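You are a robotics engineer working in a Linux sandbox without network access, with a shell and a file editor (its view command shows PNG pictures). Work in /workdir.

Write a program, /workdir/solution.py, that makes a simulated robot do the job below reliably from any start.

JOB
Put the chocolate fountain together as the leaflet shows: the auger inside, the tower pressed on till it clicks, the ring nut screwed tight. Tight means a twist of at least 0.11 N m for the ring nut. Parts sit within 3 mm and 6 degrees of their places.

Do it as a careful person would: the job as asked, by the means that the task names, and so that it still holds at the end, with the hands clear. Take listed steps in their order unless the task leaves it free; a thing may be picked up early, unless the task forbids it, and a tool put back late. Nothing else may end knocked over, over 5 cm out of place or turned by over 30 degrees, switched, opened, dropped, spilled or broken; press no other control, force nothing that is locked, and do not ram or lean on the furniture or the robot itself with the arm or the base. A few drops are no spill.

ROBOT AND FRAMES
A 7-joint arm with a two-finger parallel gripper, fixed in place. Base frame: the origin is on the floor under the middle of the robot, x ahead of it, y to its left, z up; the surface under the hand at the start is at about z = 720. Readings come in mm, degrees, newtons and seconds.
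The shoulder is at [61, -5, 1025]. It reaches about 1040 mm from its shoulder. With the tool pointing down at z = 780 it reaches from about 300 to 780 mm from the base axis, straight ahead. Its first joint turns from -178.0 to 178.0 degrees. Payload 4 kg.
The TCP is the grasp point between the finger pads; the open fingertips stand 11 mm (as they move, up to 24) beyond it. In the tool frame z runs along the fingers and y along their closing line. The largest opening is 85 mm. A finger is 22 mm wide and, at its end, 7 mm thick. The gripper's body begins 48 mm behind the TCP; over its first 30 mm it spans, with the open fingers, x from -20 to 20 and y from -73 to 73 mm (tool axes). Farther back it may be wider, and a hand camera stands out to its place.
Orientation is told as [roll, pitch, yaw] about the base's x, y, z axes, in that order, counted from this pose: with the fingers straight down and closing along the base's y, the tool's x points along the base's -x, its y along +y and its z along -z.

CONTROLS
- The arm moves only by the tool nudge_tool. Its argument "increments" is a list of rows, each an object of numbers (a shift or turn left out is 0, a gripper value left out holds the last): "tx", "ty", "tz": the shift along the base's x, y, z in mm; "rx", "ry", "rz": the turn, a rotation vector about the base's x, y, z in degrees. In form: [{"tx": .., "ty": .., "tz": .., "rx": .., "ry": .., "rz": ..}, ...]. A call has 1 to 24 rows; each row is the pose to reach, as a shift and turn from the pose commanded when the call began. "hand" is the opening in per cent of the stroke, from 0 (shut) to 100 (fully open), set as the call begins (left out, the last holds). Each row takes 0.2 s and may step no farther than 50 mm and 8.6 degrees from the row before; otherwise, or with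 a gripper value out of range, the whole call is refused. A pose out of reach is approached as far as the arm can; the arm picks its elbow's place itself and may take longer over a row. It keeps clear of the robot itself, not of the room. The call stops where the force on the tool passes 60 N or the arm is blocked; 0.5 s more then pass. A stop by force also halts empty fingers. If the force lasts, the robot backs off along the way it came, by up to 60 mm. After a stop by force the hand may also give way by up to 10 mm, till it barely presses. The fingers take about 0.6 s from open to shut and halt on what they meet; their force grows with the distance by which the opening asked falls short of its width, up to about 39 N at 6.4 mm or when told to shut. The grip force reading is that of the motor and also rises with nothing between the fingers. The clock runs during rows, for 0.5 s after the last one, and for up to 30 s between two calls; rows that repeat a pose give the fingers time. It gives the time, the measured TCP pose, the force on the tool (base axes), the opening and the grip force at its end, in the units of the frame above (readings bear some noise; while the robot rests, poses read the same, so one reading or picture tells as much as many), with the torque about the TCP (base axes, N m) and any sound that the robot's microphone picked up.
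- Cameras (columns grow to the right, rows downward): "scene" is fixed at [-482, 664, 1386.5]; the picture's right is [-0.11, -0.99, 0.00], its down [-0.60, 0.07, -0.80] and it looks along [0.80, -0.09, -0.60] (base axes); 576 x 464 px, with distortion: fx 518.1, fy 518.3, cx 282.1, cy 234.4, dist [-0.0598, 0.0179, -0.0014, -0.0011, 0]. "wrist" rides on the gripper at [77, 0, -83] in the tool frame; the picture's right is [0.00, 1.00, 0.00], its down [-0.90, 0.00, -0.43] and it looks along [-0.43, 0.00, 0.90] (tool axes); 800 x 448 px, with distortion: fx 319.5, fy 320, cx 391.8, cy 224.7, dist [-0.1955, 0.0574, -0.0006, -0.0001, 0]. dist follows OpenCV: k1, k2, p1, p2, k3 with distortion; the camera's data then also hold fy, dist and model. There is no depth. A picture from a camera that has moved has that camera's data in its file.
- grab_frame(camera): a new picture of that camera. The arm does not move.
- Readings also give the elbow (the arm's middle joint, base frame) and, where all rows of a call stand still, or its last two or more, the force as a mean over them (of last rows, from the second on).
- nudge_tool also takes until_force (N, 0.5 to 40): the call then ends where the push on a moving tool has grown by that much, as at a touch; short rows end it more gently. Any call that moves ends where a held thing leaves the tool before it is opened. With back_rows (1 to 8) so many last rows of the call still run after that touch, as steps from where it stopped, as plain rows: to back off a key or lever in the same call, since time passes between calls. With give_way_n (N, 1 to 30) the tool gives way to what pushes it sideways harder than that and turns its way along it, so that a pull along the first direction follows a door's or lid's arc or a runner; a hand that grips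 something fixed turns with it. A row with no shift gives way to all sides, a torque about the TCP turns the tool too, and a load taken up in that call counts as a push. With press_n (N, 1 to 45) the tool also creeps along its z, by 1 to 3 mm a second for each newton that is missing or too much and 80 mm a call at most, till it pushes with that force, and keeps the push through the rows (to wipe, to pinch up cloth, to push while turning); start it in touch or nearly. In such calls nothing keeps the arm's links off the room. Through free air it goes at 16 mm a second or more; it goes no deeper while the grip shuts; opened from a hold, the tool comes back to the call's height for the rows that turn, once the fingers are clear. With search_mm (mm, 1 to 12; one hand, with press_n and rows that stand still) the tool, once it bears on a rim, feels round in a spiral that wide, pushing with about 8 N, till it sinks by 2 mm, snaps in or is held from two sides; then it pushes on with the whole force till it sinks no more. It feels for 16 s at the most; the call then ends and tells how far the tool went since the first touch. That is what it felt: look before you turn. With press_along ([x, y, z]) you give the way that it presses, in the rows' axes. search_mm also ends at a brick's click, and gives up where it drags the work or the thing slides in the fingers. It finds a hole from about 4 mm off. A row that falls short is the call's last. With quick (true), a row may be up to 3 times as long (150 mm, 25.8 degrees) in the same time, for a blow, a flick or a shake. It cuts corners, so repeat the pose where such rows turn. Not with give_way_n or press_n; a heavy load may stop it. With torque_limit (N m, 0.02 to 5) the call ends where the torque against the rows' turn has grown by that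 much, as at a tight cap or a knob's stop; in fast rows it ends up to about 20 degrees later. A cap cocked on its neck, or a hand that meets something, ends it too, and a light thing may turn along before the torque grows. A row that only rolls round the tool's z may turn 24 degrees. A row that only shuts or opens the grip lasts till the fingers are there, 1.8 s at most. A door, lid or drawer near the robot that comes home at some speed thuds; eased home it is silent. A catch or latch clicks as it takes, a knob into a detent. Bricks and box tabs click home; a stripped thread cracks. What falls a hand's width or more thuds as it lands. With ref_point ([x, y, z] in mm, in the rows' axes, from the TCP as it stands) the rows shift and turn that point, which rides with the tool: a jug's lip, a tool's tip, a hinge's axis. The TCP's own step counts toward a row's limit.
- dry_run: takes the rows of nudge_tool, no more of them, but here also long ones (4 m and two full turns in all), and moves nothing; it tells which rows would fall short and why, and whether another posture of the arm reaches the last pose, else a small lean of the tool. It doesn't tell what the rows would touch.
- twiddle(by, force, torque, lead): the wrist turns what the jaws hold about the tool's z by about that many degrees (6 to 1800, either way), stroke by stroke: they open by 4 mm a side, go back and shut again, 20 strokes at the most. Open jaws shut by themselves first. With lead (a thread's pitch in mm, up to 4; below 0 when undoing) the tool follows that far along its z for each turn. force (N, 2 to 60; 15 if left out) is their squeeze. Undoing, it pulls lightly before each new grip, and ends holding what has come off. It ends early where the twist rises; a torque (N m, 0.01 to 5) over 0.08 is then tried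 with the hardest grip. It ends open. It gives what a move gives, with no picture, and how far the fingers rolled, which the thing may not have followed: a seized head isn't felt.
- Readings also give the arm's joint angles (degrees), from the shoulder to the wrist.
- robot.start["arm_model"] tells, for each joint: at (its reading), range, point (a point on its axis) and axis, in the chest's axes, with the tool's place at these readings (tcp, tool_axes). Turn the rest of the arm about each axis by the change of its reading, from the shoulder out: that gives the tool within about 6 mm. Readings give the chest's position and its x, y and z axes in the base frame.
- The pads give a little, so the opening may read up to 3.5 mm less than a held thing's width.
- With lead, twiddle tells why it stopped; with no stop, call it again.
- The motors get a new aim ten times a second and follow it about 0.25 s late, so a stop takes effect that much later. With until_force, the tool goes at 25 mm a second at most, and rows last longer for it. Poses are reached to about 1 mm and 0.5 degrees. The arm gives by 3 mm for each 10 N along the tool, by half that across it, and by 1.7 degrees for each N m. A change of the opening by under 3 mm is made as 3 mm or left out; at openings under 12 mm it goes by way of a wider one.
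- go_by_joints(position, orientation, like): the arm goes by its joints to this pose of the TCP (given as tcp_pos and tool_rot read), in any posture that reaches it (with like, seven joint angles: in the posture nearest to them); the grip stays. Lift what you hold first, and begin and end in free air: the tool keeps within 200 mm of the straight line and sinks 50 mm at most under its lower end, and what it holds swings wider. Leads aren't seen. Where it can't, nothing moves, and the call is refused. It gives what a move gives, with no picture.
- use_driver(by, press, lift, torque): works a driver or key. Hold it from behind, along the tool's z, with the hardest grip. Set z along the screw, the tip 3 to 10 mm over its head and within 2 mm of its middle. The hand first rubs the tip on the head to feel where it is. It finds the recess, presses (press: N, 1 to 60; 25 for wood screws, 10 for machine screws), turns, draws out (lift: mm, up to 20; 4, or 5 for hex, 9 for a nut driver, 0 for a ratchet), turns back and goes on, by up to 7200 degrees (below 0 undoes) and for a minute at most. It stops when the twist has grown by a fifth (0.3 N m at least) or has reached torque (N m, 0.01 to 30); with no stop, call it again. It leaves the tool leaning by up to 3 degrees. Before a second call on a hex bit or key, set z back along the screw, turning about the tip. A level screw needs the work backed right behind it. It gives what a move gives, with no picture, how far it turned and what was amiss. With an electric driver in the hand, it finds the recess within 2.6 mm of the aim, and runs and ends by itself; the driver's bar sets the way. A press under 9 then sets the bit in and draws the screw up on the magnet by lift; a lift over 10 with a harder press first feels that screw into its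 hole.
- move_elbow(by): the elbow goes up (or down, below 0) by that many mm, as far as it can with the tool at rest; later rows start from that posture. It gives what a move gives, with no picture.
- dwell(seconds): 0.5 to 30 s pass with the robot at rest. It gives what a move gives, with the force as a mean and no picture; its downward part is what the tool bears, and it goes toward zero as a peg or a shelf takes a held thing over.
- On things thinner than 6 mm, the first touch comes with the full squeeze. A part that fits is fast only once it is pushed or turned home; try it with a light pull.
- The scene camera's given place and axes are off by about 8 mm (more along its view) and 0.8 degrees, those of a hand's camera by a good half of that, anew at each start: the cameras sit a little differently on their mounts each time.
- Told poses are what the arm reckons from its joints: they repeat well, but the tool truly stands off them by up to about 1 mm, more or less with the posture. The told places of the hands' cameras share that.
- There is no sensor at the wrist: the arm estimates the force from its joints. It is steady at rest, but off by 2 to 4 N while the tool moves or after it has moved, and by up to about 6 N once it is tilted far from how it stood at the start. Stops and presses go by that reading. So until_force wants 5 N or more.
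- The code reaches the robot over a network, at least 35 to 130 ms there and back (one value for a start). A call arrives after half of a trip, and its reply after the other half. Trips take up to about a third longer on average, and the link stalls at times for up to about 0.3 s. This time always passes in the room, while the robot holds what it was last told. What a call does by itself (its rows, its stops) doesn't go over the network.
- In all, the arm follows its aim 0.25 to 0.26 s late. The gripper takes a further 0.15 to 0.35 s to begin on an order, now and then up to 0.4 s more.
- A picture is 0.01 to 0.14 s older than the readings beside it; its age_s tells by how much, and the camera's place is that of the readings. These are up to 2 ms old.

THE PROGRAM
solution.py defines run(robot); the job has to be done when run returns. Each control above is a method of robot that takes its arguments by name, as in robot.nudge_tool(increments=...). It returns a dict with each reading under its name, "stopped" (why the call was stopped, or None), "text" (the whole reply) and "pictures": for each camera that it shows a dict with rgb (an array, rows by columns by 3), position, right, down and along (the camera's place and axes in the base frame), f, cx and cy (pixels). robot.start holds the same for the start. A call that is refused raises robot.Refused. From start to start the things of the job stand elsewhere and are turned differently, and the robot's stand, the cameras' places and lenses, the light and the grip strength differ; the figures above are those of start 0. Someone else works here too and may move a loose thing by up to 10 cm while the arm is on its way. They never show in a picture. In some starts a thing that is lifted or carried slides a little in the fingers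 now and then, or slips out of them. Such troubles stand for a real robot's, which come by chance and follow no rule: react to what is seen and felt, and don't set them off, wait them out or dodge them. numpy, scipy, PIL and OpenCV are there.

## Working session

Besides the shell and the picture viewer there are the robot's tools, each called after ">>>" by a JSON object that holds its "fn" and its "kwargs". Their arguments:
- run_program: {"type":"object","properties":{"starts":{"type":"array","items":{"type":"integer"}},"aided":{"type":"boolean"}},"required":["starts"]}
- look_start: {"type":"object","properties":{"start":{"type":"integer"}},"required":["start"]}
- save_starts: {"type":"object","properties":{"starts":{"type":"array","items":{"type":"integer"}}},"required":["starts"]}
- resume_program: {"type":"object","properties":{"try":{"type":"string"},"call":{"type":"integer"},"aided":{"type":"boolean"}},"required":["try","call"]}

Start 0 reads:
time: 0.0
tcp_pos: [395.9, 234.3, 1079.1]
tool_rot: [0.0, 0.0, 0.0]
ft_force: [0.0, 0.0, 0.0]
torque: [0.0, 0.0, 0.0]
finger_gap: 85.2
grip_force: 0.1
joint angles: [15.4, 15.4, -25.9, 84.1, 6.7, 82.0, 138.6]
elbow: [166.9, 23.0, 1430.9]
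chest position: [0.0, 0.1, 1024.8]
chest axes: [[1.0, -0.0002, 0.0], [0.0002, 1.0, 0.0], [0.0, 0.0, 1.0]]
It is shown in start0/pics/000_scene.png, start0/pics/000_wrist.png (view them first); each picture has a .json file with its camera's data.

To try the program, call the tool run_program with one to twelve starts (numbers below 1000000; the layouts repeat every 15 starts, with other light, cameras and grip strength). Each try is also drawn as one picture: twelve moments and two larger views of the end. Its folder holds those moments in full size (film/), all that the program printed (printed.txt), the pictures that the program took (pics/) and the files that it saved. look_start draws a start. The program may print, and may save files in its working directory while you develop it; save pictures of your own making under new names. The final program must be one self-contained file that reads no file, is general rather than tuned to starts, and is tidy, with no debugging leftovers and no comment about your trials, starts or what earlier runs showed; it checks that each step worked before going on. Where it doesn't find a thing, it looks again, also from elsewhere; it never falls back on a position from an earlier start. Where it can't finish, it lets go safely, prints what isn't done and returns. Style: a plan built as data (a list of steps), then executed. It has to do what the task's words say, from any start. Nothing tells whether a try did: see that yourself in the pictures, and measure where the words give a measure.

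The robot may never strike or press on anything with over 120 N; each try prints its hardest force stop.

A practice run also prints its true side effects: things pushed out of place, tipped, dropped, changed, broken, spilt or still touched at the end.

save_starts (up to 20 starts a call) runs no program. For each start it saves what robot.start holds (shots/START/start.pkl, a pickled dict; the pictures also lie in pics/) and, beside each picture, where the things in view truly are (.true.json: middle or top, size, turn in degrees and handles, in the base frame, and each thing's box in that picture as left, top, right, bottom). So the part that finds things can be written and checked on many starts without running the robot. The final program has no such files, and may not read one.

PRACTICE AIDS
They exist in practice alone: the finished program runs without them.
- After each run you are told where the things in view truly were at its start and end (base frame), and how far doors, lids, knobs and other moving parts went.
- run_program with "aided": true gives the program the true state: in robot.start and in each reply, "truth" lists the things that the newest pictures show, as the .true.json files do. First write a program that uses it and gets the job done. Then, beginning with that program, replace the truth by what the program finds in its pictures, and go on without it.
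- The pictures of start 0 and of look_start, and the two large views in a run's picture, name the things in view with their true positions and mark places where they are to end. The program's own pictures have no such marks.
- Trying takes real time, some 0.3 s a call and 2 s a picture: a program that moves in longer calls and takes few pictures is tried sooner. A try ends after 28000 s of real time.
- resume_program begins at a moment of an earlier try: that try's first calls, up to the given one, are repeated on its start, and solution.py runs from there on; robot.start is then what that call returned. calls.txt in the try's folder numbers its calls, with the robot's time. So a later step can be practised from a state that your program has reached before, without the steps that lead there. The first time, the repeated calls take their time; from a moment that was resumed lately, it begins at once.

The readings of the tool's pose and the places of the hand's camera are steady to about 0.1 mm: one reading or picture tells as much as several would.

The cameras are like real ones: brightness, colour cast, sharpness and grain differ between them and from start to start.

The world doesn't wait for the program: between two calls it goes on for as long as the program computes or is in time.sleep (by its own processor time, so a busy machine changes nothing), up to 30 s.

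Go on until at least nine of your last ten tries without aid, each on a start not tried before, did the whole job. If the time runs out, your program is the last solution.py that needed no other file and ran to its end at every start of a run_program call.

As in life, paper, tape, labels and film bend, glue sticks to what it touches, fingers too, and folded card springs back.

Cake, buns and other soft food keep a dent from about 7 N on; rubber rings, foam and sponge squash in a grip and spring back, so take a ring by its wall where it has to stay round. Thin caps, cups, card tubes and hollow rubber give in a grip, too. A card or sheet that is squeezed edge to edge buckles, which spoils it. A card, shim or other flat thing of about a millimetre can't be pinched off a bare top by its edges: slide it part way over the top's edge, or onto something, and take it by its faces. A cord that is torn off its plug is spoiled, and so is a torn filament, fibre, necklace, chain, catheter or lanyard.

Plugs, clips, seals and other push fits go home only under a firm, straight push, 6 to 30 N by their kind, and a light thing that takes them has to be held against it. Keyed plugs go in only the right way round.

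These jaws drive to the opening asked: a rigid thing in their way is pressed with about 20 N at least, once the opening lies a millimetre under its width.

```bash
cd /workdir; ls -laR . | head -50; cat start0/pics/*.json; nproc; python3 -c "import cv2, scipy, numpy; print(cv2.__version__, scipy.__version__, numpy.__version__)"
```

```text
.:
total 16
drwxr-xr-x  4 agent agent 4096 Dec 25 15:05 .
drwxr-xr-x 22 root  root  4096 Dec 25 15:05 ..
drwxr-xr-x  2 agent agent 4096 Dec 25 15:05 pics
drwxr-xr-x  3 agent agent 4096 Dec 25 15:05 start0

./pics:
total 8
drwxr-xr-x 2 agent agent 4096 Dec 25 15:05 .
drwxr-xr-x 4 agent agent 4096 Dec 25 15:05 ..

./start0:
total 12
drwxr-xr-x 3 agent agent 4096 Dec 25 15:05 .
drwxr-xr-x 4 agent agent 4096 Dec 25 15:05 ..
drwxr-xr-x 2 agent agent 4096 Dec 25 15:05 pics

./start0/pics:
total 948
drwxr-xr-x 2 agent agent   4096 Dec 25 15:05 .
drwxr-xr-x 3 agent agent   4096 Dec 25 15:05 ..
-rw-r--r-- 1 agent agent    278 Jan  1  1970 000_scene.json
-rw-r--r-- 1 agent agent 403939 Jan  1  1970 000_scene.png
-rw-r--r-- 1 agent agent    275 Jan  1  1970 000_wrist.json
-rw-r--r-- 1 agent agent 548221 Jan  1  1970 000_wrist.png
{"position": [-482.0, 664.0, 1386.5], "right": [-0.1122, -0.9937, 0.0], "down": [-0.5961, 0.0673, -0.8001], "along": [0.7951, -0.0898, -0.5999], "f": 518.1, "cx": 282.1, "cy": 234.4, "fy": 518.3, "dist": [-0.0598, 0.0179, -0.0014, -0.0011, 0], "model": "radial", "age_s": 0.129}{"position": [319.1, 235.4, 1162.3], "right": [0.0016, 1.0, -0.0006], "down": [0.9024, -0.0012, 0.4309], "along": [0.4309, -0.0012, -0.9024], "f": 319.5, "cx": 391.8, "cy": 224.7, "fy": 320.0, "dist": [-0.1955, 0.0574, -0.0006, -0.0001, 0], "model": "radial", "age_s": 0.121}2
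4.12.0 1.16.1 2.3.5
```

View /workdir/start0/pics/000_scene.png

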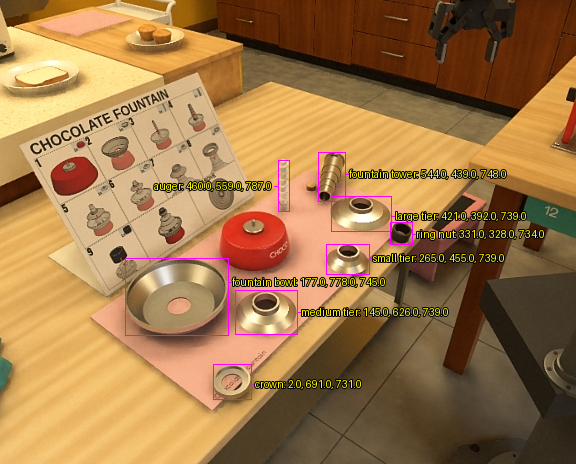

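View /workdir/start0/pics/000_wrist.png

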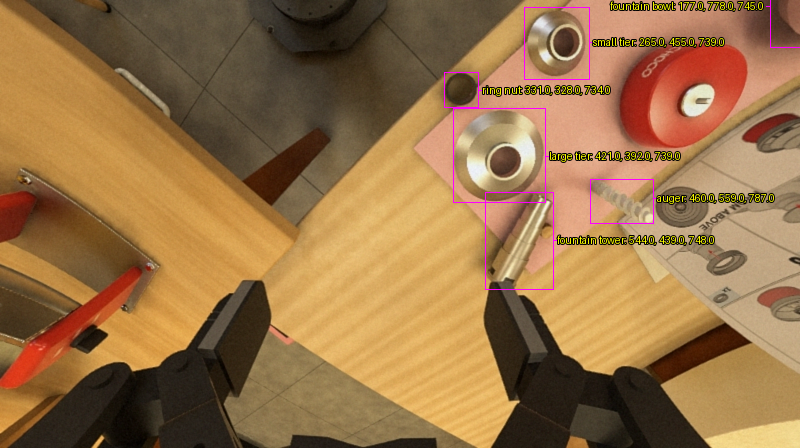

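>>> {"fn": "save_starts", "kwargs": {"starts": [0,1,2,3,4,5,6,7,8,9,10,11,12,13,14]}}

```text
shots/0: start.pkl, pics/000_scene.true.json, pics/000_wrist.true.json
shots/1: start.pkl, pics/000_scene.true.json, pics/000_wrist.true.json
shots/2: start.pkl, pics/000_scene.true.json, pics/000_wrist.true.json
shots/3: start.pkl, pics/000_scene.true.json, pics/000_wrist.true.json
shots/4: start.pkl, pics/000_scene.true.json, pics/000_wrist.true.json
shots/5: start.pkl, pics/000_scene.true.json, pics/000_wrist.true.json
shots/6: start.pkl, pics/000_scene.true.json, pics/000_wrist.true.json
shots/7: start.pkl, pics/000_scene.true.json, pics/000_wrist.true.json
shots/8: start.pkl, pics/000_scene.true.json, pics/000_wrist.true.json
shots/9: start.pkl, pics/000_scene.true.json, pics/000_wrist.true.json
shots/10: start.pkl, pics/000_scene.true.json, pics/000_wrist.true.json
shots/11: start.pkl, pics/000_scene.true.json, pics/000_wrist.true.json
shots/12: start.pkl, pics/000_scene.true.json, pics/000_wrist.true.json
shots/13: start.pkl, pics/000_scene.true.json, pics/000_wrist.true.json
shots/14: start.pkl, pics/000_scene.true.json, pics/000_wrist.true.json
```

```bash
cd /workdir; python3 -c "
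from PIL import Image
im=Image.open('start0/pics/000_scene.png').crop((10,60,250,310)).resize((1200,1250),Image.LANCZOS); im.save('/tmp/a.png')"
```

```text
(no output)
```

View /tmp/a.png

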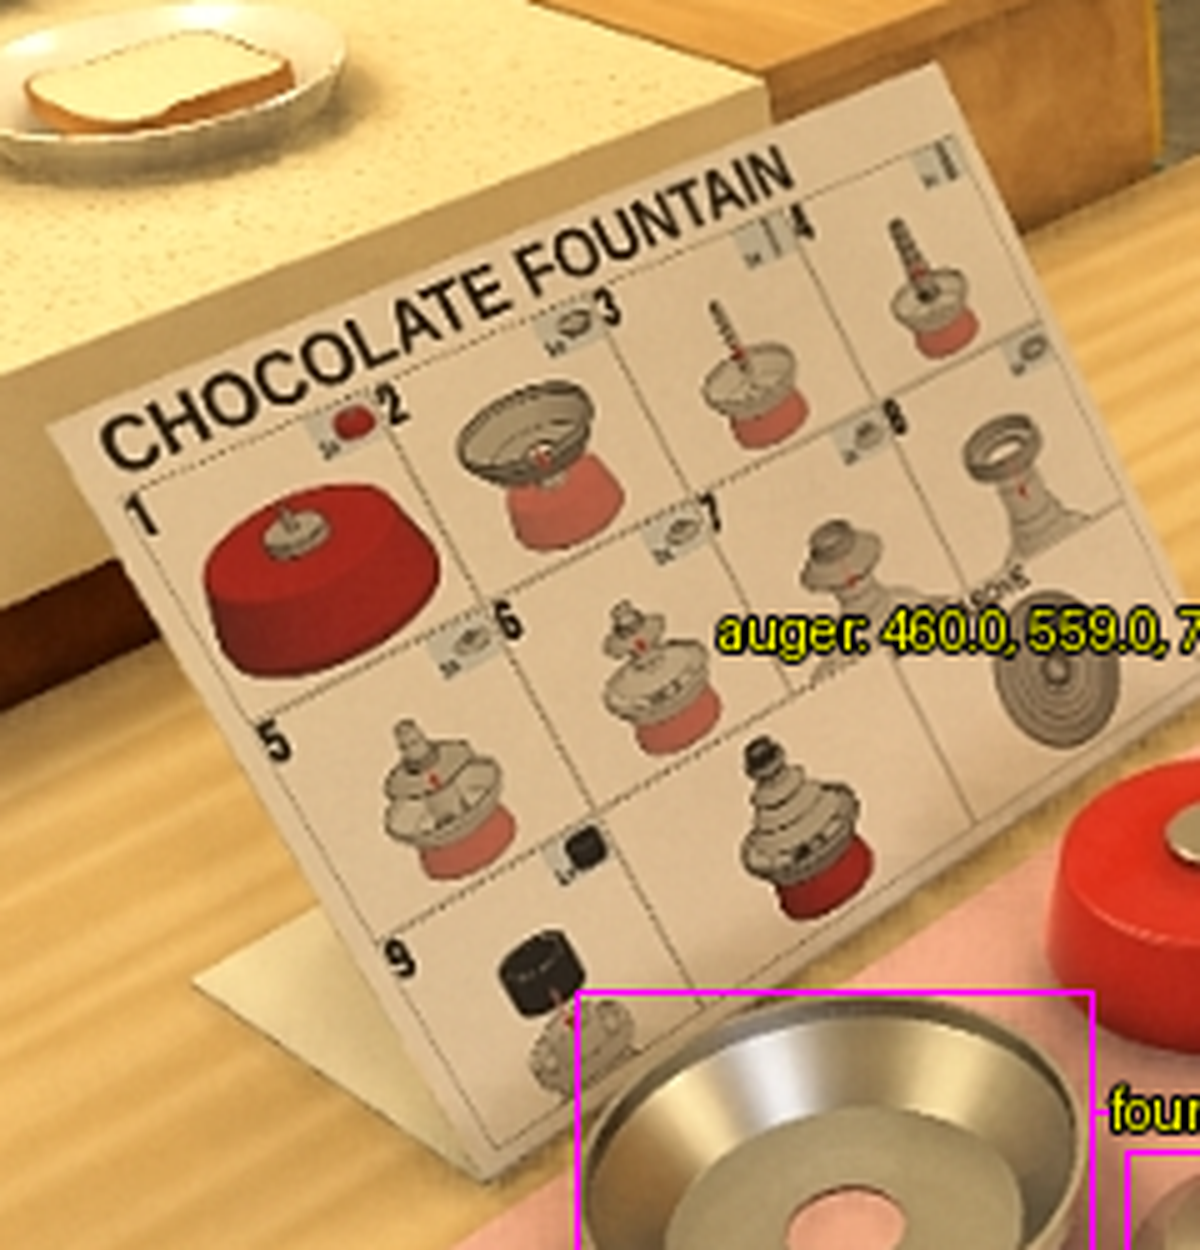

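```bash
cd /workdir; ls shots/0 shots/0/pics; cat shots/0/pics/000_scene.true.json; echo; python3 -c "
import pickle
s=pickle.load(open('shots/0/start.pkl','rb'))
for k,v in s.items():
    if k!='pictures': print(k,':',v)
for k,v in s['pictures'].items(): print(k,{a:b for a,b in v.items() if a!='rgb'})
"
```

```text
shots/0:
pics
start.pkl

shots/0/pics:
000_scene.json
000_scene.png
000_scene.true.json
000_wrist.json
000_wrist.png
000_wrist.true.json
{"time_s": 0.0, "things": [{"name": "crown", "centre": [2.0, 691.0, 731.0], "size": [57.0, 57.0, 10.0], "yaw": 21.0, "tilt": 0, "foot_top_z": [726.0, 736.0], "box": [213, 364, 251, 399]}, {"name": "fountain bowl", "centre": [177.0, 778.0, 745.0], "size": [176.0, 176.0, 38.0], "yaw": -45.0, "tilt": 0, "foot_top_z": [726.0, 764.0], "box": [125, 258, 228, 335]}, {"name": "auger", "centre": [460.0, 559.0, 787.0], "size": [21.0, 21.0, 122.0], "yaw": -45.0, "tilt": 0, "foot_top_z": [726.0, 848.0], "box": [278, 160, 289, 211]}, {"name": "large tier", "centre": [421.0, 392.0, 739.0], "size": [132.0, 132.0, 27.0], "yaw": -45.0, "tilt": 0, "foot_top_z": [726.0, 753.0], "box": [331, 196, 391, 231]}, {"name": "medium tier", "centre": [145.0, 626.0, 739.0], "size": [106.0, 106.0, 27.0], "yaw": -45.0, "tilt": 0, "foot_top_z": [726.0, 753.0], "box": [235, 290, 297, 334]}, {"name": "small tier", "centre": [265.0, 455.0, 739.0], "size": [82.0, 82.0, 27.0], "yaw": 13.0, "tilt": 0, "foot_top_z": [726.0, 753.0], "box": [326, 244, 369, 274]}, {"name": "fountain tower", "centre": [544.0, 439.0, 748.0], "size": [51.0, 51.0, 146.0], "yaw": 160.0, "tilt": 94, "foot_top_z": [717.0, 779.0], "box": [318, 152, 345, 201]}, {"name": "ring nut", "centre": [331.0, 328.0, 734.0], "size": [40.0, 40.0, 22.0], "yaw": -134.0, "tilt": 11, "foot_top_z": [720.0, 749.0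], "box": [390, 222, 412, 244]}]}
stopped : None
text : time: 0.0
tcp_pos: [395.9, 234.3, 1079.1]
tool_rot: [0.0, 0.0, 0.0]
ft_force: [0.0, 0.0, 0.0]
torque: [0.0, 0.0, 0.0]
finger_gap: 85.2
grip_force: 0.1
joint angles: [15.4, 15.4, -25.9, 84.1, 6.7, 82.0, 138.6]
elbow: [166.9, 23.0, 1430.9]
chest position: [0.0, 0.1, 1024.8]
chest axes: [[1.0, -0.0002, 0.0], [0.0002, 1.0, 0.0], [0.0, 0.0, 1.0]]
time : 0.0
tcp_pos : [395.9, 234.3, 1079.1]
tool_rot : [0.0, 0.0, 0.0]
ft_force : [0.0, 0.0, 0.0]
torque : [0.0, 0.0, 0.0]
finger_gap : 85.2
grip_force : 0.1
joint angles : [15.4, 15.4, -25.9, 84.1, 6.7, 82.0, 138.6]
elbow : [166.9, 23.0, 1430.9]
chest position : [0.0, 0.1, 1024.8]
chest axes : [[1.0, -0.0002, 0.0], [0.0002, 1.0, 0.0], [0.0, 0.0, 1.0]]
arm_model : {'at': [15.4, 15.39, -25.89, 84.09, 6.71, 82.04, 138.56], 'range': [[-175.0, 175.0], [-126.0, 126.0], [-175.0, 175.0], [2.0, 145.0], [-175.0, 175.0], [-117.0, 117.0], [-175.0, 175.0]], 'point': [[60.0, 0.0, -128.4], [61.4, -5.2, 0.0], [116.9, 3.5, 202.8], [166.7, 23.1, 406.4], [317.4, 164.5, 378.3], [395.9, 234.0, 363.7], [395.8, 234.2, 196.2]], 'axis': [[0.0, 0.0, 1.0], [-0.2655, 0.9641, 0.0], [-0.2559, -0.0705, -0.9641], [-0.6448, 0.7555, 0.1159], [-0.7428, -0.6551, 0.1382], [-0.6615, 0.75, 0.0002], [0.0, -0.0002, 1.0]], 'slides': [False, False, False, False, False, False, False], 'tcp': [395.8, 234.2, 54.2], 'tool_axes': [[-1.0, 0.0005, 0.0], [0.0005, 1.0, 0.0002], [0.0, 0.0002, -1.0]]}
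scene {'position': array([-482. ,  664. , 1386.5]), 'right': array([-0.1122, -0.9937,  0.    ]), 'down': array([-0.5961,  0.0673, -0.8001]), 'along': array([ 0.7951, -0.0898, -0.5999]), 'f': 518.1, 'cx': 282.1, 'cy': 234.4, 'fy': 518.3, 'dist': array([-0.0598,  0.0179, -0.0014, -0.0011,  0.    ]), 'model': 'radial', 'age_s': 0.129}
wrist {'position': array([ 319.1,  235.4, 1162.3]), 'right': array([ 1.6e-03,  1.0e+00, -6.0e-04]), 'down': array([ 0.9024, -0.0012,  0.4309]), 'along': array([ 0.4309, -0.0012, -0.9024]), 'f': 319.5, 'cx': 391.8, 'cy': 224.7, 'fy': 320.0, 'dist': array([-1.955e-01,  5.740e-02, -6.000e-04, -1.000e-04,  0.000e+00]), 'model': 'radial', 'age_s': 0.121}
```

```bash
cd /workdir; python3 -c "
from PIL import Image
for g,rng in enumerate([range(0,6),range(6,12),range(12,15)]):
    W=Image.new('RGB',(576*3,464*2))
    for j,i in enumerate(rng):
        im=Image.open(f'shots/{i}/pics/000_scene.png'); print(i,im.size, Image.open(f'shots/{i}/pics/000_wrist.png').size)
        W.paste(im,((j%3)*576,(j//3)*464))
    W.save(f'/tmp/s{g}.png')
"
```

```text
0 (576, 464) (800, 448)
1 (576, 464) (800, 448)
2 (576, 464) (800, 448)
3 (576, 464) (800, 448)
4 (576, 464) (800, 448)
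5 (576, 464) (800, 448)
6 (576, 464) (800, 448)
7 (576, 464) (800, 448)
8 (576, 464) (800, 448)
9 (576, 464) (800, 448)
10 (576, 464) (800, 448)
11 (576, 464) (800, 448)
12 (576, 464) (800, 448)
13 (576, 464) (800, 448)
14 (576, 464) (800, 448)
```

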